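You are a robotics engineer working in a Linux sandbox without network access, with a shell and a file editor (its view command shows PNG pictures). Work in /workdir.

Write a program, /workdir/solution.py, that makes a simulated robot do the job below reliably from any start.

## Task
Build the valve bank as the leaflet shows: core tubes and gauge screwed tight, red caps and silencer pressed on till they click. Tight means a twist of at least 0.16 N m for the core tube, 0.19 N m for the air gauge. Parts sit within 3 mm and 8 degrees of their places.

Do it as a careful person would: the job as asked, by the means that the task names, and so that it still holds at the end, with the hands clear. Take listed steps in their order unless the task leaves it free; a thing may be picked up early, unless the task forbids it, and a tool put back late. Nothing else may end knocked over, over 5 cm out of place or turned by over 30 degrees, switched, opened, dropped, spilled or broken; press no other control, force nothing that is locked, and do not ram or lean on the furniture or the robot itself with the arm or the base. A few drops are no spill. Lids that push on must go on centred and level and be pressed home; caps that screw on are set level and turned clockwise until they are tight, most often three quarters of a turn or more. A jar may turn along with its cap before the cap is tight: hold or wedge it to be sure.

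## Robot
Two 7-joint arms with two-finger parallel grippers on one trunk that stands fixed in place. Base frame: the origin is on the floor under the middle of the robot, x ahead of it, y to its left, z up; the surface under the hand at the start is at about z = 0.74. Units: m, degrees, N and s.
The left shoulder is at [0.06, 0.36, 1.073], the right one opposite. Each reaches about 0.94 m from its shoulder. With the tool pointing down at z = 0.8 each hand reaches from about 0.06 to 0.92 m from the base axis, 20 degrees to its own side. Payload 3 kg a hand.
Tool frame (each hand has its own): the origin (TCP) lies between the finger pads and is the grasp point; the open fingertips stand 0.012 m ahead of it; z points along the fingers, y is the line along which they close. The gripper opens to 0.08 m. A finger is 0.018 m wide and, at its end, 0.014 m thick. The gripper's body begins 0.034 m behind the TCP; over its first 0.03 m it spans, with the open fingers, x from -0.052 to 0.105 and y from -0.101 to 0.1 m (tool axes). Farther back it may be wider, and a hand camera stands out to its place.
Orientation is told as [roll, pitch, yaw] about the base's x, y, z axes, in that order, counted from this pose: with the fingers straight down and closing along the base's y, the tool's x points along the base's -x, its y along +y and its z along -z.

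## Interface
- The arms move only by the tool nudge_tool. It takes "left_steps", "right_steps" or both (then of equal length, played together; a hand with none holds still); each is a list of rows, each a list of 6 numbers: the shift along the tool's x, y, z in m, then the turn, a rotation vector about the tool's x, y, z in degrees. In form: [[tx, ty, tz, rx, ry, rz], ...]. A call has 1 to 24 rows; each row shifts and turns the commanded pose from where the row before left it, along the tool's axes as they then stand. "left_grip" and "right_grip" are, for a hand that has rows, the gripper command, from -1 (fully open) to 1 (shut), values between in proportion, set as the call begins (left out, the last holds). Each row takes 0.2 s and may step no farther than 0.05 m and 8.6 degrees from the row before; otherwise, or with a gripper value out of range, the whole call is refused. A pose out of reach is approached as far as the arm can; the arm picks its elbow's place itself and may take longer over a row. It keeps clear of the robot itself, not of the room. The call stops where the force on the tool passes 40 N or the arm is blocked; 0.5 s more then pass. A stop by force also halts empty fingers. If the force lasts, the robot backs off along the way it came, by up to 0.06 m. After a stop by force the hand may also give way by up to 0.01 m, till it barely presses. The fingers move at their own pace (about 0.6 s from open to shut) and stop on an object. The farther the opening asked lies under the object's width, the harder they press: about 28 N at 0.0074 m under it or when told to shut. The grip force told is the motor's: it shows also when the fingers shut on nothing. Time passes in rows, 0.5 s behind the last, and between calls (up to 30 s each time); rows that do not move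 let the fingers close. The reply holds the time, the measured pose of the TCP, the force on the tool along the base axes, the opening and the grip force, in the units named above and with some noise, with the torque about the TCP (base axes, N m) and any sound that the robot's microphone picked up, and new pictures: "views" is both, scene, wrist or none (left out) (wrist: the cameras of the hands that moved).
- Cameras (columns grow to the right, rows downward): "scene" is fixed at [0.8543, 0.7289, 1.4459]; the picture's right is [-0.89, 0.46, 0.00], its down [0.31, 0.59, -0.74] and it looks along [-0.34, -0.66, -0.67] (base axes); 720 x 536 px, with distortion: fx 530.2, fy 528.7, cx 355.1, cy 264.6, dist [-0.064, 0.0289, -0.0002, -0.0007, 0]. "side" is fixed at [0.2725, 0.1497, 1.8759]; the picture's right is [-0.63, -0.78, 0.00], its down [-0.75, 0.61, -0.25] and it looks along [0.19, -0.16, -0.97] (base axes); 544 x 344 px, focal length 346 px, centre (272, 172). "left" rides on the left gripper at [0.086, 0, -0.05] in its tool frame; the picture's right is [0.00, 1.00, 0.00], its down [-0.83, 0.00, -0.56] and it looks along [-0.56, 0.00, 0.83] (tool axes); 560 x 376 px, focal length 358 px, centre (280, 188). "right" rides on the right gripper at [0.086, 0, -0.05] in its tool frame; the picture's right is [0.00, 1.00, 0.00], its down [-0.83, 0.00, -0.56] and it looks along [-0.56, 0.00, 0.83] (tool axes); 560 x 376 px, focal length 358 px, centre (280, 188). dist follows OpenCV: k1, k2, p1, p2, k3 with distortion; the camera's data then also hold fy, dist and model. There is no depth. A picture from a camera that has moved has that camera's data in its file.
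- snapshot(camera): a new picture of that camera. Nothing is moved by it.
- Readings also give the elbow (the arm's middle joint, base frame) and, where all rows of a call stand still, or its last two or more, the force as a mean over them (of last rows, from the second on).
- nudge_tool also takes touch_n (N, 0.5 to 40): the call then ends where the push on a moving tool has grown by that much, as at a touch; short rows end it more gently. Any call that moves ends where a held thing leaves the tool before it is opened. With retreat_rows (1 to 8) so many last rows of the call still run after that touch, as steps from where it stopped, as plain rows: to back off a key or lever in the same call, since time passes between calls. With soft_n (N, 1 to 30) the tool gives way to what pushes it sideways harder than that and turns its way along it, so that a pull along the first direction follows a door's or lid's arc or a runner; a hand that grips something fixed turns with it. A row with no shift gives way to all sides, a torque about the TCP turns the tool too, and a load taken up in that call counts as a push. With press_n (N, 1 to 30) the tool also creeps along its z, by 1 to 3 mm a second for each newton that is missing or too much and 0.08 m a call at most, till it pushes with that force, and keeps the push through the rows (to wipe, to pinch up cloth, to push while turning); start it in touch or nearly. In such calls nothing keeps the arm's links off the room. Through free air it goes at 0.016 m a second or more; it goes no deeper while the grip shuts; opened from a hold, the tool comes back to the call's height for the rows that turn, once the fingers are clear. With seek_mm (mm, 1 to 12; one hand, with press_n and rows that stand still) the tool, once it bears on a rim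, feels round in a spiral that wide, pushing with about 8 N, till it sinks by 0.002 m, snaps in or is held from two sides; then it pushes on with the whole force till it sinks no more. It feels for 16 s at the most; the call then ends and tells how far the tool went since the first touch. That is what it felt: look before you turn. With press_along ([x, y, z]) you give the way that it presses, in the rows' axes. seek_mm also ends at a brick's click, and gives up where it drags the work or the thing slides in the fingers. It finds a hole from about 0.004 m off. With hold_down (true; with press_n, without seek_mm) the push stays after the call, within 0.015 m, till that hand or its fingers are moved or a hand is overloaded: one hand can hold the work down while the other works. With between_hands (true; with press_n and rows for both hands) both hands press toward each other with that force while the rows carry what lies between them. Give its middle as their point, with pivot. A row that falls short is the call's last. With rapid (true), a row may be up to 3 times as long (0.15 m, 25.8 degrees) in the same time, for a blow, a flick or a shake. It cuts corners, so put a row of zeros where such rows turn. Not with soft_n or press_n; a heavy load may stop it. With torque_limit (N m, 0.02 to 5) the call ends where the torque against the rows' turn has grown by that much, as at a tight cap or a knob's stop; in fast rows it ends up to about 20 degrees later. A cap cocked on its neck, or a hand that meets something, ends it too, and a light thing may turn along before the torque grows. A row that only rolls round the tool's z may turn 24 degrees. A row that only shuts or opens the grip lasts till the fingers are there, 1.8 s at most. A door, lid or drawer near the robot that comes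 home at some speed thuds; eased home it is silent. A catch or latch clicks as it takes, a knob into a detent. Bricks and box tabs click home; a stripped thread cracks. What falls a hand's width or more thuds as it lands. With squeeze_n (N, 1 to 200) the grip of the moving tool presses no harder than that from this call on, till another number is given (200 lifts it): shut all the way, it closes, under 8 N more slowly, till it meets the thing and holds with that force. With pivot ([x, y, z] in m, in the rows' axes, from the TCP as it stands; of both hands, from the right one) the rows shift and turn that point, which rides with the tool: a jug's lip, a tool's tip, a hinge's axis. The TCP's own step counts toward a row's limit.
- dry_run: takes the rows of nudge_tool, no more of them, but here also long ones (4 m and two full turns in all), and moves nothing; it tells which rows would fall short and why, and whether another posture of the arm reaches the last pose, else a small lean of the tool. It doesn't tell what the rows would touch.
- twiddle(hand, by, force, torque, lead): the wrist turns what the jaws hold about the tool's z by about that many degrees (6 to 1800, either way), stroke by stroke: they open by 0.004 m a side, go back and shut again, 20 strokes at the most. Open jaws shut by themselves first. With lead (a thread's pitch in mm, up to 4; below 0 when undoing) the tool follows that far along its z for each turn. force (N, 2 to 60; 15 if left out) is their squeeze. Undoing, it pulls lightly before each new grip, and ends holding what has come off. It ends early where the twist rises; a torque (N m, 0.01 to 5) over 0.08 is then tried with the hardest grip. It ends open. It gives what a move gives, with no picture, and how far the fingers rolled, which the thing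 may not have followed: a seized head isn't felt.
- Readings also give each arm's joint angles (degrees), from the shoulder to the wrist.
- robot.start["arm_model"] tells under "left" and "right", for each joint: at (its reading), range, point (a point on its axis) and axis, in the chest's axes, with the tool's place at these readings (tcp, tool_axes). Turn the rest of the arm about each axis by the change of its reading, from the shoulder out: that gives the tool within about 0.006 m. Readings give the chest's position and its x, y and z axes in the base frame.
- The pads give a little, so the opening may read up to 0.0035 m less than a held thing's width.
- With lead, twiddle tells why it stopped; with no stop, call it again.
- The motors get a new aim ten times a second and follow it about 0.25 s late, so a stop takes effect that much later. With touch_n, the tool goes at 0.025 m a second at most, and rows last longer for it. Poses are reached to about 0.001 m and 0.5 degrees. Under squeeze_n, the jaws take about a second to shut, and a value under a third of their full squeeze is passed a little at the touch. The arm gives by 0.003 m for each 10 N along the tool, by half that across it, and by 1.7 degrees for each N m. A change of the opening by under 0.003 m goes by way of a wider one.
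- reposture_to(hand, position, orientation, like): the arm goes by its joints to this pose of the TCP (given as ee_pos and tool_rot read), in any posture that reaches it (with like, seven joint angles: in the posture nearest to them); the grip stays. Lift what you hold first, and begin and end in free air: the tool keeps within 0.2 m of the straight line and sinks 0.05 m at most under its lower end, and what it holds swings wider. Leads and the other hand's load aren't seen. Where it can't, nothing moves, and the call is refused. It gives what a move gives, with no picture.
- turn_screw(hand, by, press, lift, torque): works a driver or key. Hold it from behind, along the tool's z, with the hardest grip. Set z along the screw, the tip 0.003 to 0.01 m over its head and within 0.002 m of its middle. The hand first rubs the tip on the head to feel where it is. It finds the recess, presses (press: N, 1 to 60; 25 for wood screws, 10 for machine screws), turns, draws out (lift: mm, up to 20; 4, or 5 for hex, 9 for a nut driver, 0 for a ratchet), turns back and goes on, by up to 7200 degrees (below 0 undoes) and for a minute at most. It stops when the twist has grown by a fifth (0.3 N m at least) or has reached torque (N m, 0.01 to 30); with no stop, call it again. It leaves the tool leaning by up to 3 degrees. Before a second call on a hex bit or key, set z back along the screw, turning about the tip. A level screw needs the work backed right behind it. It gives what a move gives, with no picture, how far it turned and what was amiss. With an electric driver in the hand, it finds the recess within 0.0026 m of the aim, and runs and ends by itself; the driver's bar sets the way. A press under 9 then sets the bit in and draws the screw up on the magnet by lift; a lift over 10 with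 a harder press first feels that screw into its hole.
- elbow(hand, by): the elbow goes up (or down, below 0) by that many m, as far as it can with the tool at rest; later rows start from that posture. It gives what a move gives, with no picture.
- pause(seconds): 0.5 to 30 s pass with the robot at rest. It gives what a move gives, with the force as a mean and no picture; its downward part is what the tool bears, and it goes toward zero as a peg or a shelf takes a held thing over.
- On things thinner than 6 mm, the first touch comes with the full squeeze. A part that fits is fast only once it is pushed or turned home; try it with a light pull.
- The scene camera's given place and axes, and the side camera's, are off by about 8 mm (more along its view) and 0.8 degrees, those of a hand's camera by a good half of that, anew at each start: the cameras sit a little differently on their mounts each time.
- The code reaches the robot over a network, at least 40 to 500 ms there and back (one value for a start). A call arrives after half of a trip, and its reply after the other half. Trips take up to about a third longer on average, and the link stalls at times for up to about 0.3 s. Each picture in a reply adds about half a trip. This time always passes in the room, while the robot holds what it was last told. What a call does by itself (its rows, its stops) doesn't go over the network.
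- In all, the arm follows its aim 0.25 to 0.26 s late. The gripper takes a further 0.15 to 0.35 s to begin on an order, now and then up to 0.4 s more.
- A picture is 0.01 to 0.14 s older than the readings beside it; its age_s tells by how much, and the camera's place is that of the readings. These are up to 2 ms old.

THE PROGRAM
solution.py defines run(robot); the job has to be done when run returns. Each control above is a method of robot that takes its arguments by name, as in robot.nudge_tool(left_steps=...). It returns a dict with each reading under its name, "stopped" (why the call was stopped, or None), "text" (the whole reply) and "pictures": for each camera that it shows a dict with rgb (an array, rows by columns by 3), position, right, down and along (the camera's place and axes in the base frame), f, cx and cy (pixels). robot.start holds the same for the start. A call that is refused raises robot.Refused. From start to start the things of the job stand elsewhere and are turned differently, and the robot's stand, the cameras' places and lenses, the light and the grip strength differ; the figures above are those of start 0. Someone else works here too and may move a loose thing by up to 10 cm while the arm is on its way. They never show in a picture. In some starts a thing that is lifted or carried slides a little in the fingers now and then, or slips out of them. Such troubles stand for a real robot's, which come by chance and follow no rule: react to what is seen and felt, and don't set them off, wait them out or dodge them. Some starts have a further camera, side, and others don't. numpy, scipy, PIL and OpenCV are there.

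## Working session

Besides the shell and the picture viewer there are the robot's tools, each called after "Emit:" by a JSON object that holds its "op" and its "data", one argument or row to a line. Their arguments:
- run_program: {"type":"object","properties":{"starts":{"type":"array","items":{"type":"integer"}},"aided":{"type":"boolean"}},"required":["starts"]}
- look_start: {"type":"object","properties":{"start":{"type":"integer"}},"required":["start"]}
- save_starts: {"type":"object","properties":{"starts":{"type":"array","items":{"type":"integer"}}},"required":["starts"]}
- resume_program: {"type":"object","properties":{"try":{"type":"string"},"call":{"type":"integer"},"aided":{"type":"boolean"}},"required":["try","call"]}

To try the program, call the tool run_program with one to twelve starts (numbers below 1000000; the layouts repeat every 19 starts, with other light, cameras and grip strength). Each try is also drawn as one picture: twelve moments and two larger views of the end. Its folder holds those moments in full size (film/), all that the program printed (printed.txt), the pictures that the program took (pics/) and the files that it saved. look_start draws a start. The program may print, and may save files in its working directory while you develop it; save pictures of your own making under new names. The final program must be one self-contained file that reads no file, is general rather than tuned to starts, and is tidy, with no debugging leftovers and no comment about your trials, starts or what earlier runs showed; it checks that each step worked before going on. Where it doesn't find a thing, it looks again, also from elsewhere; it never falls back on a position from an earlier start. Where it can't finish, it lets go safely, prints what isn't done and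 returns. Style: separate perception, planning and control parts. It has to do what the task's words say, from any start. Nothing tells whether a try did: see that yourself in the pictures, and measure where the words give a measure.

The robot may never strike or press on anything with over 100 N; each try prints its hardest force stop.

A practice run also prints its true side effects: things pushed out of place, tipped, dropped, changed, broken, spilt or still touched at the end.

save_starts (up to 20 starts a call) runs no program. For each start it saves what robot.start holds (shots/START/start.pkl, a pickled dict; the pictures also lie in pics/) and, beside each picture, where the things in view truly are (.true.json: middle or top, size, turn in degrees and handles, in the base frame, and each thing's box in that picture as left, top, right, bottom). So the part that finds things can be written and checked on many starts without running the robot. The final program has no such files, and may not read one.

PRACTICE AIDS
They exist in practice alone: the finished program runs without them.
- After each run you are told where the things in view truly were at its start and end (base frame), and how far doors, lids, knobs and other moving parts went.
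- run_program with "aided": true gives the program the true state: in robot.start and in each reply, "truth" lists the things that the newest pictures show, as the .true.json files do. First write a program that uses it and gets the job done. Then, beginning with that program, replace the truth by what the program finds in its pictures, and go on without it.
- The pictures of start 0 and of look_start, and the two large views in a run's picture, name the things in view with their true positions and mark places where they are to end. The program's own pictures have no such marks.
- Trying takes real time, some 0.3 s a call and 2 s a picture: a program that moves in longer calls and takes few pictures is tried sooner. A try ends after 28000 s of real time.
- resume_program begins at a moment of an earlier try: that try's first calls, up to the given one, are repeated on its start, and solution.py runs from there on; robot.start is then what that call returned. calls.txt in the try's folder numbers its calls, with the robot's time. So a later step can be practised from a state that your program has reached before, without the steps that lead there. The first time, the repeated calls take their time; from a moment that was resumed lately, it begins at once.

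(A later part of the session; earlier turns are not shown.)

```bash
cd /workdir && sed -n 315,350p src/30_perception.py; cat src/40_planning.py
```

```text
        self.sightings = heapq.nlargest(4, nearest, key=lambda sighting: sighting.share ** 2 * sighting.sharpness)

    def fits(self, poses, broad=False):
        """The agreement in colour and in edges, each about 1 at best."""
        weights = np.array([s.sharpness * (s.in_sight(poses) + 1e-3) for s in self.sightings]).T
        areas, shares = np.array([(s.area + 1e-6, s.share) for s in self.sightings]).T
        colour = np.array([s.colour_fit(poses) for s in self.sightings]).T
        edge = np.array([s.edge_fit(poses, broad) for s in self.sightings]).T
        return (weights * colour).sum(axis=1) / (weights @ areas), (weights * edge).sum(axis=1) / (weights @ shares)

    def rate(self, poses, broad=False):
        colour, edge = self.fits(poses, broad)
        return (0.5 if broad else 0.25) * colour + edge


def moved(thing, steps):
    """The thing's pose after each of the steps (shift, then turn about its middle)."""
    poses = np.tile(np.eye(4), (len(steps), 1, 1))
    turns = Rotation.from_rotvec(steps[:, 3:] / thing.shape.radius).as_matrix()
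    poses[:, :3, :3] = turns @ thing.pose[:3, :3]
    poses[:, :3, 3] = turns @ (thing.pose[:3, 3] - thing.middle) + thing.middle + steps[:, :3]
    return poses


def refine(thing, views, others, freedoms, strides=(3, 1.5, 0.8, 0.4, 0.2)):
    """Climbs from a thing's pose to the best one nearby, along the given rows of freedoms."""
    combinations = np.array([c for c in itertools.product((0, -1, 1), repeat=len(freedoms))
                             if np.count_nonzero(c) <= 2])
    thing, match = replace(thing, score=-1.0), None
    for stride in strides:
        if match is None or stride > 0.5:
            match = Match(thing, views, others)
        if not match.sightings:
            return replace(thing, score=-1.0)
        for _ in range(6):
            poses = moved(thing, combinations @ freedoms * stride * MM)


# ======================================================================================
# Planning
# ======================================================================================

HOVER = 0.06        # how far the hand stays back for its last look
WIDEST = 0.08
STROKE = 130        # how far the last joint is turned from its middle, either way
PITCHES = (0, -15, -22, -25, 15, 25, 35, 45, 50)
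PITCH_RANGE = (-26, 69)
HAND_BODY = Shape(Solid(np.array([(x, y, z) for y in (-101, 101) for x, z in (
                      (35, -34), (-40, -34), (-52, -46), (-52, -150), (35, -150))]) * MM, None),
                  box((0, 106), (-30, 30), (-150, -35)),
                  drum([(60, -280), (60, -100)], sides=10))
WRIST = Shape(drum([(45, -65), (70, -30), (70, 30), (45, 65)], sides=8))


@dataclass(frozen=True)
class Hand:
    """What one arm can reach."""
    name: str
    side: int

    @property
    def shoulder(self):
        return np.array([0.06, 0.36 * self.side, 1.073])

    @property
    def parked(self):
        return pose((0.33, 0.52 * self.side, 1.05), attitude())

    def outlooks(self):
        """Poses from which its camera covers its half of the table."""
        stations = ((0.33, 0.47, 0), (0.33, 0.15, 0), (0.48, 0.0, 0), (0.63, 0.15, 0), (0.66, 0.33, 50),
                    (0.66, 0.5, 0), (0.52, 0.42, -100))
        return [pose((x, y * self.side, 1.0), attitude(yaw * self.side)) for x, y, yaw in stations]

    def tour(self, manifold):
        """Poses from which its camera sees the collars from many sides."""
        stations = ((0.0, 0.19, 0, 0), (0.0, 0.16, -90, 0), (0.0, 0.18, -160, 0), (0.06, 0.21, -90, -12),
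                    (0.02, 0.17, 50, 0), (0.045, 0.14, 0, 20), (0.06, 0.125, 0, 0))
        return [pose(manifold[:3, 3] + (0, y * self.side, z), attitude(yaw * self.side, pitch))
                for y, z, yaw, pitch in stations]

    def wrist(self, T):
        inward, along = (self.shoulder - T[:3, 3]) * [1, 1, 0], T[:3, 2]
        return T[:3, 3] - 0.207 * along + 0.088 * unit(inward - (inward @ along) * along)

    def easy_spin(self, T):
        """The tool's yaw at which the last joint stands in the middle of its range."""
        return heading(T[:3, 3] - self.shoulder) - 45 * self.side

    def spin(self, T):
        return self.easy_spin(T) + wrap(lean_and_spin(T[:3, :3])[1] - self.easy_spin(T))

    def strain(self, T, spin=0):
        """How awkward a pose is, given the best turn of the last joint; infinite if out of reach."""
        stretch = np.linalg.norm(self.wrist(T) - self.shoulder)
        turned = self.spin(T) - self.easy_spin(T)
        if stretch > 0.719 or abs(turned) > 148:
            return np.inf
        return np.interp(stretch, (0.62, 0.705, 0.719), (0, 3, 12)) + ((turned - spin) / 100) ** 2

    def path(self, start, end, stride, swivel=7.5):
        """Poses along a straight line; the tool turns the way round that the last joint allows."""
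        a, b = (np.r_[T[:3, 3], lean_and_spin(T[:3, :3])[0], self.spin(T)] for T in (start, end))
        turning = np.linalg.norm((b - a)[3:5]) + abs(b - a)[6]
        count = int(np.ceil(max(np.linalg.norm((b - a)[:3]) / stride, turning / swivel, 1e-6)))
        return [pose(v[:3], turn(*v[3:6]) @ attitude(v[6])) for v in np.linspace(a, b, count + 1)]


HANDS = (Hand("left", 1), Hand("right", -1))


class Obstacles:
    """The table, the wall behind it and the things on it, as something to keep clear of."""

    def __init__(self, scene, without=None):
        points = np.vstack([thing.cloud for thing in scene.others(without)])
        self.points, self.wall = points[points[:, 2] > TABLE_Z + 2 * MM], scene.far_edge

    def clearance(self, shape, T, floor=TABLE_Z):
        """How far a shape stays from all of it, counted up to 30 mm."""
        corners = apply(T, shape.corners)
        low, high = corners.min(axis=0), corners.max(axis=0)
        least = min(low[2] - floor, self.wall - high[0], 0.03)
        if least < 0:
            return least
        near = self.points[((self.points > low - least) & (self.points < high + least)).all(axis=1)]
        return shape.distance(apply(inverse(T), near)).min(initial=least)

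    def body_room(self, hand, T):
        room = self.clearance(HAND_BODY, T) - 2 * MM
        return room if room < 0 else min(room, self.clearance(WRIST, pose(hand.wrist(T))))

    def squeeze_in(self, hand, T, width):
        """The best opening for the fingers around something that wide, with its cost."""
        body, options = self.body_room(hand, T), [(np.inf, None)]
        for cost, spare in ((0.0, 0.016), (0.7, 0.009), (2.0, 0.005)) if body > 0 else ():
            opening = min(round(width + spare, 3), WIDEST)
            room = min(body + 2 * MM, self.clearance(fingers(opening), T, floor=TABLE_Z - 5 * MM))
            if room > 0.3 * MM:
                options.append((cost + 6 * ramp(room, 5 * MM, 0), opening))
            if room > 5 * MM:
                break
        return min(options, key=lambda option: option[0])

    def route(self, hand, start, end, opening, load=None):
        """The corners of the lowest way that passes well over everything; None if there is none."""
        def free(T):
            carried = [(fingers(round(opening, 3)), T)] + ([(load.shape, T @ load.pose)] if load else [])
            return (all(self.clearance(*body, floor=TABLE_Z + 0.05) > 0.016 for body in carried)
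                    and self.clearance(HAND_BODY, T, floor=TABLE_Z + 0.05) > 0.012 and self.body_room(hand, T) > 0.01)

        inward = pose((0.45, (start[1, 3] + end[1, 3]) / 2, TABLE_Z), attitude())
        for via, z in itertools.product(([], [inward]), np.arange(min(start[2, 3], end[2, 3]), 1.13, 0.012)):
            corners = [at_height(T, max(z, T[2, 3])) for T in (start, *via, end)]
            if all(free(T) for a, b in itertools.pairwise(corners) for T in hand.path(a, b, 0.02, swivel=12)):
                return [*corners, end]
        return None

    def stroke(self, hand, position, opening):
        """The first and last yaw of the longest clockwise turn that the upright hand is free to make."""
        def free(yaw):
            T = pose(position, attitude(yaw))
            return min(self.body_room(hand, T), self.clearance(fingers(round(opening, 3)), T) - 1 * MM) > 0

        yaws = hand.easy_spin(pose(position)) + np.arange(STROKE, -STROKE - 1, -5)
        longest = max((list(run) for clear, run in itertools.groupby(yaws, free) if clear), key=len, default=[0, 0])
        return longest[0], longest[-1]

    def viewpoints(self, spot, distance=0.24):
        """Up to three hand poses that show a spot of the table from different sides."""
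        options = []
        for hand, yaw, pitch, farther in itertools.product(HANDS, range(0, 360, 30), (0, 20, -15), (0, 0.1)):
            R = attitude(yaw, pitch)
            T = pose([*spot[:2], TABLE_Z + 0.02] - R @ apply(CAMERA_MOUNT, (0, 0, distance + farther)), R)
            cost = hand.strain(T) + abs(pitch) / 15 + 20 * farther + 2 * (hand.side * spot[1] < 0)
            if cost < np.inf and T[0, 3] > 0.28 and min(self.body_room(hand, T), self.clearance(fingers(WIDEST), T)) > 0.02:
                options.append((cost, hand, yaw, T))
        chosen = []
        for option in sorted(options, key=lambda option: option[0]):
            if all(abs(wrap(option[2] - other[2])) > 70 for other in chosen):
                chosen.append(option)
        return [(hand, T) for _, hand, _, T in chosen[:3]]


@dataclass
class Move:
    """One hand takes a part at pick and lets go at place, where it is seated or on the table."""
    hand: Hand
    part: Thing
    width: float
    pick: np.ndarray
    opening: float
    place: np.ndarray
    release: float
    seated: bool
    cost: float

    def __post_init__(self):
        self.result = self.place @ inverse(self.pick) @ self.part.pose


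def pitches_for(kind, held, up, pitch):
    """The tool's pitches at which a part, taken at a pitch, has the given side up."""
    if not kind.round:
        x, y, z = held[:3, :3] @ up
        return {round(np.degrees(np.arctan2(x, -z)), 3)} if abs(y) < 0.2 else set()
    tilt = angle_between(up, UP)
    if abs(held[1, 2]) > 0.5:
        return {pitch} if abs(tilt - 90) < 15 else set()
    return {round(wrap(np.degrees(np.arctan2(held[0, 2], -held[2, 2])) + side * tilt), 3) for side in (-1, 1)}


class Planner:
    """Finds the next move for a part: onto its seat, or to the table so that it gets there later."""

    def __init__(self, scene, part):
        self.scene, self.part, self.kind = scene, part, part.kind
        self.obstacles = Obstacles(scene, without=part)

    @cached_property
    def free_spots(self):
        """Open places of the table, those between the arms first."""
        grid = np.array(list(itertools.product(np.arange(0.37, 0.72, 0.02), np.arange(-0.44, 0.45, 0.02), [TABLE_Z])))
        grid = grid[self.scene.inland[cell_of(grid)] > 0.05]
        room = KDTree(self.obstacles.points[:, :2]).query(grid[:, :2])[0]
        cost = abs(grid[:, 1]) + 0.5 * abs(grid[:, 0] - 0.43) + 3 * np.maximum(0.09 - room, 0)
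        spots = []
        for k in cost.argsort():
            if room[k] > 0.055 and all(flat_distance(grid[k], spot) > 0.07 for spot in spots):
                spots.append(grid[k])
        return spots[:10]

    def grasps(self, part, pitches):
        """Cost, hand, pitch, width and tool pose of the ways to close the fingers on a part."""
        foot, axis = part.cloud[:, 2].min(), part.pose[:3, 2]
        for grip in self.kind.grips:
            closing = np.cross(UP, axis) if grip.axis is None else part.pose[:3, grip.axis]
            if abs(closing[2]) > 0.3:
                continue
            standing = grip.axis is None and abs(axis[2]) > 0.99
            yaws = range(0, 360, 10) if standing else [heading(closing) - 90, heading(closing) + 90]
            point = apply(part.pose, np.array(grip.point) * MM)
            if axis[2] < -0.99 and grip.axis is None:
                point = part.middle
            for hand, yaw, pitch in itertools.product(HANDS, yaws, pitches):
                R = attitude(yaw, pitch)
                strain = hand.strain(pose(point - PAD * R[:, 2], R))
                for aside in (0, 4 * MM, -4 * MM) if strain < np.inf else ():
                    position = point - R @ (aside, 0, PAD)
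                    tips = position[2] + 12 * MM * R[2, 2] - 9.5 * MM * abs(R[2, 0])
                    T = pose(position + max(foot + 1.5 * MM - tips, 0) * UP, R)
                    yield strain + grip.cost + 3 * bool(aside) + abs(pitch) / 12, hand, pitch, grip.width * MM, T

    def placings(self, hand, held, pitch, seat, up):
        """Cost, tool pose and part's pose of the ways to put down a part that was taken at a pitch."""
        kind, options = self.kind, []
        if HAND_BODY.distance(apply(held, kind.shape.corners)).min() < 2 * MM:
            return options
        for exact in pitches_for(kind, held, up, pitch):
            lean = 0 if seat is not None or abs(exact - pitch) < 30 else kind.lean if up[2] > 0.99 else 18
            for short in {0, lean / 2, lean}:
                tilt = exact - np.sign(exact - pitch) * short
                yaws = range(0, 360, 30 if seat is None else 15) if PITCH_RANGE[0] < tilt < PITCH_RANGE[1] else []
                if yaws and seat is not None and not kind.round:
                    yaws = [heading(seat[:, 0]) - heading(attitude(0, tilt) @ held[:3, 0])]
                for yaw, (rank, spot) in itertools.product(yaws, enumerate(self.free_spots if seat is None else [seat])):
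                    R = attitude(yaw, tilt) @ held[:3, :3]
                    result = self.scene.resting(kind, R, spot[None])[0] if seat is None else pose(seat[:3, 3], R)
                    place = result @ inverse(held)
                    wound_back = STROKE if seat is not None and kind.thread and tilt == 0 else 0
                    cost = hand.strain(place, wound_back) + 0.4 * rank + short / 3 + abs(tilt) / 30
                    options.append((cost, place, result))
        return sorted(options, key=lambda option: option[0])

    def best_placing(self, hand, width, placings, useful):
        best = (np.inf, None, None)
        for cost, place, result in itertools.takewhile(lambda placing: placing[0] < best[0], placings):
            crowding, release = self.obstacles.squeeze_in(hand, place, width)
            if cost + crowding < best[0] and useful(result):
                best = (cost + crowding, place, release)
        return best if best[0] < np.inf else None

    def moves(self, part, seat=None, up=UP, pitches=PITCHES, useful=lambda result: True):
        """The moves that put a part on a seat, or else on the table with a side up, the cheapest first."""
        order, placed = itertools.count(), {}
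        urgency = 6 * ramp(abs(apply(inverse(self.scene.manifold.pose), part.middle)[0]), 0.17, 0.1)
        queue = [(cost - urgency, next(order), grasp) for cost, *grasp in self.grasps(part, pitches)]
        heapq.heapify(queue)
        while queue:
            cost, _, entry = heapq.heappop(queue)
            if isinstance(entry, Move):
                yield entry
                continue
            hand, pitch, width, pick = entry
            held = inverse(pick) @ part.pose
            key = (hand, *(held[:3, 2:] if self.kind.round else held).round(4).flat)
            crowding, opening = self.obstacles.squeeze_in(hand, pick, width) if placed.get(key, True) else (0, None)
            if opening and key not in placed:
                placings = self.placings(hand, held, pitch, seat, np.array(up, float))
                placed[key] = self.best_placing(hand, width, placings, useful)
            if opening and placed[key]:
                price, place, release = placed[key]
                move = Move(hand, part, width, pick, opening, place, release, seat is not None, cost + crowding + price)
                heapq.heappush(queue, (move.cost, next(order), move))

    def hindrance(self):
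        """The cost of the easiest way to take the part at all."""
        best = 50.0
        for cost, hand, _, width, pick in sorted(self.grasps(self.part, PITCHES), key=lambda grasp: grasp[0]):
            if cost < best:
                best = min(best, cost + self.obstacles.squeeze_in(hand, pick, width)[0])
        return best

    def straight(self, part, seat):
        """Moves onto the seat with the fingers straight down."""
        return self.moves(part, seat, pitches=[0] if rest_of(part) == 0 else [])

    def slanted(self, part, seat):
        """Series of other moves that bring a part on: to a better rest, or onto its seat if it can't stand."""
        if not self.kind.lean:
            yield self.moves(part, seat)
        for up in self.kind.rests[0 if self.kind.lean else 2:rest_of(part)]:
            yield self.moves(part, up=up)

    def shifts(self, seat=None):
        """Moves that keep the part's rest and bring it to an open place, from where it can get on."""
        known = {}

        def useful(result):
            key = tuple((result[:3, 2:] if self.kind.round else result).round(2).flat)
            if key not in known and seat is not None:
                there = replace(self.part, pose=result)
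                known[key] = any(itertools.chain(self.straight(there, seat), *self.slanted(there, seat)))
            return known.get(key, True)

        return self.moves(self.part, up=self.kind.rests[rest_of(self.part)], useful=useful)


def scouting(scene, spot):
    """Hand poses that show every patch of the table from two sides, the patches near a spot first."""
    grid = np.array(list(itertools.product(np.arange(0.32, 1.0, 0.18), np.arange(-0.66, 0.67, 0.22), [TABLE_Z])))
    middle = scene.manifold.middle if spot is None else spot
    patches = sorted(grid[scene.inland[cell_of(grid)] > 0], key=lambda patch: flat_distance(patch, middle))
    for side, patch in itertools.product((0, 1), patches):
        yield from Obstacles(scene).viewpoints(patch)[side:side + 1]


def best_of(*series):
    return itertools.islice(heapq.merge(*series, key=attrgetter("cost")), 16)


def unblocking_moves(scene, part):
    for neighbour in sorted(scene.loose, key=part.clearance):
        if neighbour is not part and part.clearance(neighbour) < 0.05:
            yield from best_of(Planner(scene, neighbour).shifts())


def clearing_moves(scene, kind):
    """Moves that take away the parts of later steps that this step would hem in."""
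    before, after = copy.copy(scene), copy.copy(scene)
    before.loose = after.loose = []
    after.fitted = scene.fitted + [Thing(kind.shape, seat, kind) for seat in scene.seats(kind)]
    for part in itertools.chain(*map(scene.parts, STEPS[STEPS.index(kind) + 1:])):
        near = any(flat_distance(part.middle, seat[:, 3]) < 0.16 for seat in scene.seats(kind))
        hindrance = Planner(after, part).hindrance() if near else 0
        if hindrance > 7 and hindrance > Planner(before, part).hindrance() + 5:
            yield from best_of(Planner(scene, part).shifts())
            yield from unblocking_moves(scene, part)


def next_moves(scene, kind):
    """The moves worth trying for the next part of a kind, the best first."""
    if kind is not STEPS[0] and len(scene.seats(kind)) == len(kind.seats):
        yield from clearing_moves(scene, kind)
    parts = sorted(scene.parts(kind), key=lambda part: -part.middle[1])
    pairs = [(Planner(scene, part), seat) for part, seat in zip(parts, scene.seats(kind))]
    yield from best_of(*(planner.straight(planner.part, seat) for planner, seat in pairs))
    for planner, seat in pairs:
        for series in planner.slanted(planner.part, seat):
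            yield from best_of(series)
    for planner, seat in pairs:
        yield from best_of(planner.shifts(seat))
        yield from best_of(planner.moves(planner.part, seat))
    for part in parts:
        yield from unblocking_moves(scene, part)
```

```bash
cd /workdir && cat src/50_control.py; cat src/60_job.py
```

```text
# ======================================================================================
# Control
# ======================================================================================

STILL = [0.0] * 6
MOST_ROWS = 24
SHUT = 0.0
FULL_SQUEEZE, SCREW_SQUEEZE = 200, 24
LEAD = 1 * MM


class Trouble(Exception):
    """A step has not worked out."""


def difference(a, b):
    """The shift and the turn that lead from one pose to another, along the first one's axes."""
    step = inverse(a) @ b
    return step[:3, 3], Rotation.from_matrix(step[:3, :3]).as_rotvec(degrees=True)


def close(a, b, distance, angle):
    shift, twist = difference(a, b)
    return np.linalg.norm(shift) < distance and np.linalg.norm(twist) < angle


class Rig:
    """The robot, its newest reply and the number of clicks that it has heard."""

    def __init__(self, robot):
        self.robot, self.reply, self.clicks = robot, robot.start, 0

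    def ask(self, tool, **arguments):
        try:
            return getattr(self.robot, tool)(**arguments)
        except self.robot.Refused as refusal:
            raise Trouble(f"the robot refused a call: {refusal}") from refusal

    def nudge(self, **arguments):
        self.reply = self.ask("nudge_tool", **arguments)
        self.clicks += "snap" in self.reply["text"]
        return self.reply["stopped"]


class Arm:
    """Moves one arm by poses in the base frame.

    The goal is the pose that it is held at; the load is the part that it holds, in the tool's frame."""

    def __init__(self, rig, hand):
        self.rig, self.hand, self.name = rig, hand, hand.name
        self.calibration = Calibration()
        self.goal, self.load = self.pose, None

    def reading(self, name):
        return np.array(self.rig.reply[f"{self.name}_{name}"])

    @property
    def pose(self):
        roll, pitch, yaw = self.reading("tool_rot")
        return pose(self.reading("ee_pos"), attitude(yaw, pitch, roll))

    @property
    def gap(self):
        return float(self.reading("finger_gap"))

    def rows_through(self, corners, stride, swivel=7.5):
        rows = []
        for start, end in itertools.pairwise([self.goal, *corners]):
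            if not close(start, end, 0.01 * MM, 0.01):
                path = self.hand.path(start, end, stride, swivel)
                rows += [np.concatenate(difference(a, b)).tolist() for a, b in itertools.pairwise(path)] + [STILL]
        return rows or [STILL]

    def play(self, rows, opening=None, **options):
        """Plays rows and returns why they ended early, or None."""
        if opening is not None:
            options[f"{self.name}_grip"] = float(np.clip(1 - 2 * opening / WIDEST, -1, 1))
        for first in range(0, len(rows), MOST_ROWS):
            batch = rows[first:first + MOST_ROWS]
            stop = self.rig.nudge(**{f"{self.name}_steps": batch}, **options)
            for row in batch:
                self.goal = self.goal @ pose(row[:3], turn(*row[3:]))
            if not stop and "out of reach" in self.rig.reply["text"]:
                stop = "the pose is out of reach"
            if stop or "press_n" in options or not close(self.goal, self.pose, 2 * MM, 2):
                self.goal = self.pose
            if stop:
                return stop
        return None

    def reaches(self, corners):
        rows = [row for row in self.rows_through(corners, stride=1.0, swivel=60) if row is not STILL]
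        return not rows or "short by" not in self.rig.ask("dry_run", **{f"{self.name}_steps": rows})["text"]

    def move(self, *corners, stride=0.04, **options):
        stop = self.play(self.rows_through(corners, stride), **options)
        if stop:
            raise Trouble(f"the {self.name} arm was held up: {stop}")

    def settle(self, target, tolerance=0.35 * MM):
        """Goes to a pose and works off the error that friction in the joints leaves."""
        for _ in range(5):
            self.move(target, stride=0.015)
            miss, twist = difference(target, self.pose)
            if np.linalg.norm(miss * [1, 1, 0.5]) < tolerance and np.linalg.norm(twist) < 0.6:
                return
            self.goal = target @ pose(0.6 * miss, turn(*0.6 * twist))

    def feel(self, target, force, stride=2 * MM):
        """Goes slowly toward a pose and tells whether it met something on the way."""
        return bool(self.play(self.rows_through([target], stride)[:-1] or [STILL], touch_n=force))

    def push(self, force, rows=(STILL,) * 3, **options):
        """Presses straight down."""
        return self.play(list(rows), press_n=force, press_along=(-self.goal[2, :3]).tolist(), **options)

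    def roll(self, angle, pace=24, lead=0.0, **options):
        """Turns clockwise about the fingers, as seen from behind, and returns why it ended early, or None."""
        count = max(1, int(np.ceil(abs(angle) / pace)))
        return self.play([[0.0, 0.0, lead * angle / 360 / count, 0.0, 0.0, angle / count]] * count, **options)

    def grip(self, opening, squeeze=FULL_SQUEEZE):
        self.play([STILL], opening, squeeze_n=squeeze)

    def look(self):
        """A picture of the hand's camera, taken at rest."""
        self.play([STILL], views="wrist")
        return View(self.rig.reply["pictures"][self.name], self.reading("ee_pos"), self.gap, self.calibration)


class Job:
    """Builds the valve bank step by step, and keeps the scene up to date as it goes."""

    def __init__(self, robot):
        self.rig = Rig(robot)
        self.arms = {hand: Arm(self.rig, hand) for hand in HANDS}
        self.scene, self.failed = None, []

    # ---- Getting about

    def route(self, arm, start, end, opening, load=None):
        corners = Obstacles(self.scene).route(arm.hand, start, end, opening, load) if self.scene else [end]
        if corners is None:
            raise Trouble(f"there is no free way for the {arm.name} arm")
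        return corners

    def travel(self, arm, target, opening=SHUT):
        """Takes the hand over everything to a pose; empty fingers take the opening on the way."""
        if arm.load:
            arm.move(*self.route(arm, arm.goal, target, arm.gap, arm.load), stride=0.025)
        else:
            corners = self.route(arm, arm.goal, target, max(opening, arm.gap))
            arm.move(*corners, opening=opening, squeeze_n=FULL_SQUEEZE)

    def park(self, arm):
        if not close(arm.goal, arm.hand.parked, 0.01, 5):
            self.travel(arm, arm.hand.parked, WIDEST)

    def arm_for(self, hand):
        """The arm of a hand, once the other one is out of its way."""
        for arm in self.arms.values():
            if arm.hand is not hand:
                self.park(arm)
        return self.arms[hand]

    # ---- Looking

    def views_from(self, stations):
        """A view from each (hand, pose) that can be got at."""
        for hand, T in stations:
            arm = self.arm_for(hand)
            if arm.reaches(self.route(arm, arm.goal, T, WIDEST)):
                self.travel(arm, T, WIDEST)
                yield arm.look()

    def survey(self):
        """Finds the manifold, calibrates the cameras on it and finds everything else."""
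        overview = []
        for rise, yaw in ((0.0, 0), (-0.03, 40), (0.04, -40)):
            overview += self.views_from((hand, shifted(T, rise * UP) @ pose(rotation=turn(z=yaw)))
                                        for hand in HANDS for T in hand.outlooks())
            manifold = find_manifold(overview)
            if manifold is not None:
                views = [*overview, *self.views_from((hand, T) for hand in HANDS[::-1] for T in hand.tour(manifold))]
                manifold, error = calibrate(views, manifold)
                if error < 1.0:
                    self.scene = Scene(manifold, overview)
                    self.scene.discover(views)
                    return views
        raise Trouble("the manifold was not found")

    def search(self, kinds, views=(), spot=None):
        """Looks around a spot, and then all over the table, till no part of the kinds is missing."""
        scene, views = self.scene, list(views)

        def missing():
            return [kind for kind in kinds if scene.lacks(kind)]

        def look(stations):
            for view in self.views_from(itertools.takewhile(lambda _: missing(), stations)):
                views.append(view)
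                scene.update(views[-3:], reach=0.5)

        def comb(rests):
            for kind in kinds:
                for up in kind.rests[rests]:
                    if views and scene.lacks(kind):
                        scene.comb(kind, up, views)

        if spot is not None and missing():
            look(Obstacles(scene).viewpoints(spot))
        comb(slice(0, 1))
        look(scouting(scene, spot))
        comb(slice(None))

    # ---- Taking and putting down

    def aim(self, arm, move):
        """Looks at a part from close by. Returns the move as corrected, or None if it no longer suits."""
        part, before = move.part, move.part.pose
        self.travel(arm, backed(move.pick, HOVER), move.opening)
        view = arm.look()
        self.scene.review(part, [view])
        self.scene.discover([view], reach=0.22, least=SURE)
        pick = part.pose @ inverse(before) @ move.pick
        if part not in self.scene.loose or not close(pick, move.pick, 8 * MM, 12):
            return None
        _, opening = Obstacles(self.scene, without=part).squeeze_in(arm.hand, pick, move.width)
        return opening and replace(move, pick=pick, opening=opening)

    def take(self, arm, move):
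        part = move.part
        arm.move(backed(move.pick, HOVER - 5 * MM), opening=move.opening)
        if arm.feel(move.pick, force=6, stride=5 * MM) and not close(arm.pose, move.pick, 1.5 * MM, 3):
            raise Trouble(f"the fingers met something on their way to the {part.kind.name}")
        arm.settle(move.pick, tolerance=0.6 * MM)
        arm.grip(SHUT)
        if abs(arm.gap - move.width + 0.5 * MM) > 3 * MM:
            raise Trouble(f"the fingers did not close on the {part.kind.name}")
        self.scene.loose.remove(part)
        arm.load = replace(part, pose=inverse(move.pick) @ part.pose)

    def carry(self, arm, result):
        """Brings the load to just over a pose, and finds out how it sits in the fingers by then."""
        self.travel(arm, shifted(result, 0.02 * UP) @ inverse(arm.load.pose))
        if arm.gap < 4 * MM:
            raise Trouble(f"the {arm.load.kind.name} has slipped out")
        arm.load.pose = pose_in_hand(arm.load, arm.look())

    def let_go(self, arm, opening):
        """Opens the fingers and returns the part as it was left."""
        part, arm.load = replace(arm.load, pose=arm.pose @ arm.load.pose), None
        arm.grip(opening)
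        return part

    def set_down(self, arm, result, opening):
        self.carry(arm, result)
        place = result @ inverse(arm.load.pose)
        arm.move(shifted(place, 0.012 * UP))
        arm.feel(shifted(place, -6 * MM * UP), force=2)
        self.scene.loose.append(self.scene.settled(self.let_go(arm, opening)))
        arm.move(backed(arm.goal, HOVER), stride=0.02)

    # ---- Fitting

    def insert(self, arm, move):
        """Brings the load into its seat, as far as it goes without being screwed or pressed."""
        kind = arm.load.kind

        def tool_at(height):
            return at_height(move.result, TABLE_Z + height) @ inverse(arm.load.pose)

        def entered():
            return (arm.pose @ arm.load.pose)[2, 3] < TABLE_Z + kind.home + kind.travel + 1.6 * MM

        self.carry(arm, at_height(move.result, TABLE_Z + kind.mouth))
        _, release = Obstacles(self.scene).squeeze_in(arm.hand, tool_at(kind.home), move.width)
        if release is None:
            raise Trouble(f"the {kind.name} has slid too far in the fingers")
        arm.settle(tool_at(kind.mouth + 4 * MM))
        arm.feel(tool_at(kind.home - 3 * MM), force=4)
        for attempt in range(4):
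            if entered():
                return release
            if attempt % 2 and not kind.round:
                held = arm.goal @ arm.load.pose
                turns = [held @ pose(rotation=turn(z=yaw)) @ inverse(arm.load.pose) for yaw in (3, -3, 0)]
                arm.push(6, arm.rows_through(turns, stride=MM, swivel=1))
            else:
                arm.push(8, seek_mm=3)
        if not entered():
            raise Trouble(f"the {kind.name} does not go into its seat")
        return release

    def press_home(self, arm, clicks):
        for force in (10, 16, 24):
            if self.rig.clicks == clicks:
                arm.push(force)
        return self.rig.clicks > clicks

    def come_over(self, arm, position, opening):
        """Brings the open hand over a seated part, wound back; returns how far it is free to turn there."""
        first, last = Obstacles(self.scene).stroke(arm.hand, position, opening)
        if first - last < 20:
            raise Trouble("there is no room to turn the hand")
        if angle_between(arm.goal[:3, 2], -UP) > 3 or flat_distance(arm.goal[:, 3], position) > 3 * MM:
            arm.move(backed(arm.goal, HOVER), stride=0.02)
            self.travel(arm, pose(position + HOVER * UP, attitude(first)), opening + 8 * MM)
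            arm.feel(pose(position, attitude(first)), force=6, stride=5 * MM)
        arm.grip(opening)
        arm.roll(arm.hand.spin(arm.goal) - first)
        return first - last

    def run_down(self, arm, kind, seat):
        """Turns a part down its thread in long strokes; the hand may hold it already. Ends open."""
        grip, turned = kind.grips[0], 0.0
        opening = (grip.width + 9) * MM
        while turned < kind.thread.angle + 60:
            rise = max(kind.travel * (1 - turned / kind.thread.angle), 0)
            position = seat[:3, 3] + (grip.point[2] * MM + PAD + rise) * UP
            if turned or arm.gap > grip.width * MM + 2 * MM:
                span = self.come_over(arm, position, opening)
                arm.settle(pose(position, attitude(arm.hand.spin(arm.goal))), tolerance=0.6 * MM)
                arm.grip(SHUT, squeeze=SCREW_SQUEEZE)
                if abs(arm.gap - grip.width * MM) > 3 * MM:
                    raise Trouble(f"the {kind.name} is not on its seat")
            else:
                first, last = Obstacles(self.scene).stroke(arm.hand, position, opening)
                span = arm.hand.spin(arm.goal) - last
            start = arm.hand.spin(arm.pose)
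            stop = arm.roll(span, lead=LEAD, torque_limit=0.1, squeeze_n=SCREW_SQUEEZE)
            turned += max(start - arm.hand.spin(arm.pose), 30)
            arm.grip(opening)
            if stop:
                return

    def tighten(self, arm, kind, seat):
        """Turns slowly till the twist is well past tight, and tells whether it got there."""
        grip, nut = kind.grips[0], kind.thread.nut
        top = seat[:3, 3] + kind.shape.corners[:, 2].max() * UP
        position = top - (PALM - 1.6 * MM) * UP if nut else seat[:3, 3] + (grip.point[2] * MM + PAD) * UP
        opening = nut + 0.011 if nut else (grip.width + 9) * MM
        for _ in range(4):
            span = self.come_over(arm, position, opening)
            arm.roll(max(span / 2 - 25, 0))
            wound = pose(position, attitude(arm.hand.spin(arm.goal)))
            if nut:
                arm.settle(shifted(wound, 4 * MM * UP), tolerance=0.6 * MM)
                if not arm.feel(shifted(wound, -3 * MM * UP), force=3) or arm.pose[2, 3] > position[2] + 0.4 * MM:
                    return False
                wound = at_height(wound, arm.pose[2, 3] + 0.6 * MM)
            arm.settle(wound)
            arm.grip(SHUT, squeeze=SCREW_SQUEEZE)
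            stop = arm.roll(min(span, 48), pace=2, torque_limit=kind.thread.tight + 0.08)
            arm.grip(opening)
            if stop and "torque" in stop:
                return True
        return False

    def fit(self, arm, move):
        kind, clicks = move.part.kind, self.rig.clicks
        release = self.insert(arm, move)
        if kind.clicks and not self.press_home(arm, clicks):
            raise Trouble(f"the {kind.name} has not clicked")
        if kind.thread:
            arm.load = None
            if angle_between(arm.goal[:3, 2], -UP) > 3:
                arm.grip(release)
            for _ in range(3):
                self.run_down(arm, kind, move.result)
                if self.tighten(arm, kind, move.result):
                    break
            else:
                raise Trouble(f"the {kind.name} does not get tight")
        else:
            self.let_go(arm, release)
        self.scene.fitted.append(Thing(kind.shape, move.result, kind))
        arm.move(backed(arm.goal, HOVER), stride=0.02)

    # ---- The whole

    def choose(self, kind):
        """The best move that has not failed before and that the arm can make."""
        for move in next_moves(self.scene, kind):
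            if any(close(move.pick, pick, 6 * MM, 25) for pick in self.failed):
                continue
            arm, hover = self.arm_for(move.hand), backed(move.pick, HOVER)
            load = replace(move.part, pose=inverse(move.pick) @ move.part.pose)
            over = shifted(move.place, (0.02 + move.seated * (kind.mouth - kind.home)) * UP)
            there = Obstacles(self.scene).route(move.hand, arm.goal, hover, move.opening)
            on = Obstacles(self.scene, without=move.part).route(move.hand, move.pick, over, move.width, load)
            if there and on and arm.reaches([*there, move.pick, *on, move.place]):
                return move
        raise Trouble(f"no {kind.name} can be got at")

    def recover(self, arm, move):
        """Puts the load back where it came from, or else backs off with empty fingers."""
        if arm.load:
            arm.grip(SHUT)
            if arm.gap > 4 * MM:
                return self.set_down(arm, move.part.pose, move.opening)
            arm.load = None
        elif arm.gap < move.width + 4 * MM:
            arm.grip(move.opening)
        arm.move(backed(arm.goal, HOVER / 2), stride=0.02)

    def advance(self, kind):
        """Makes one move toward fitting the parts of a kind; returns the spot where one may have got lost."""
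        planned = self.choose(kind)
        arm = self.arms[planned.hand]
        try:
            move = self.aim(arm, planned)
            if move:
                self.take(arm, move)
                if move.seated:
                    self.fit(arm, move)
                else:
                    self.set_down(arm, move.result, move.release)
        except Trouble as trouble:
            print(f"Trying again: {trouble}.")
            self.failed.append(planned.pick)
            self.recover(arm, planned)
        return arm.pose[:3, 3]

    def build(self):
        views = self.survey()
        self.search(STEPS, views)
        for kind in STEPS:
            for _ in range(6 * len(kind.seats) + 10):
                if self.scene.seats(kind):
                    spot = self.advance(kind)
                    self.search([kind], spot=spot)
            if self.scene.seats(kind):
                raise Trouble(f"a {kind.name} could not be fitted")

    def finish(self):
        """Takes the hands out of the way and says what is left undone."""
        for arm in self.arms.values():
            try:
                self.park(arm)
            except Trouble as trouble:
                print(f"Not parked: {trouble}.")
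        left = [(kind, len(self.scene.seats(kind) if self.scene else kind.seats)) for kind in STEPS]
        undone = [f"{count} x {kind.name}" for kind, count in left if count]
        print(f"Not fitted: {', '.join(undone)}." if undone else "The valve bank is built.")


def run(robot):
    job = Job(robot)
    try:
        job.build()
    except Trouble as trouble:
        print(f"Giving up: {trouble}.")
    job.finish()
```

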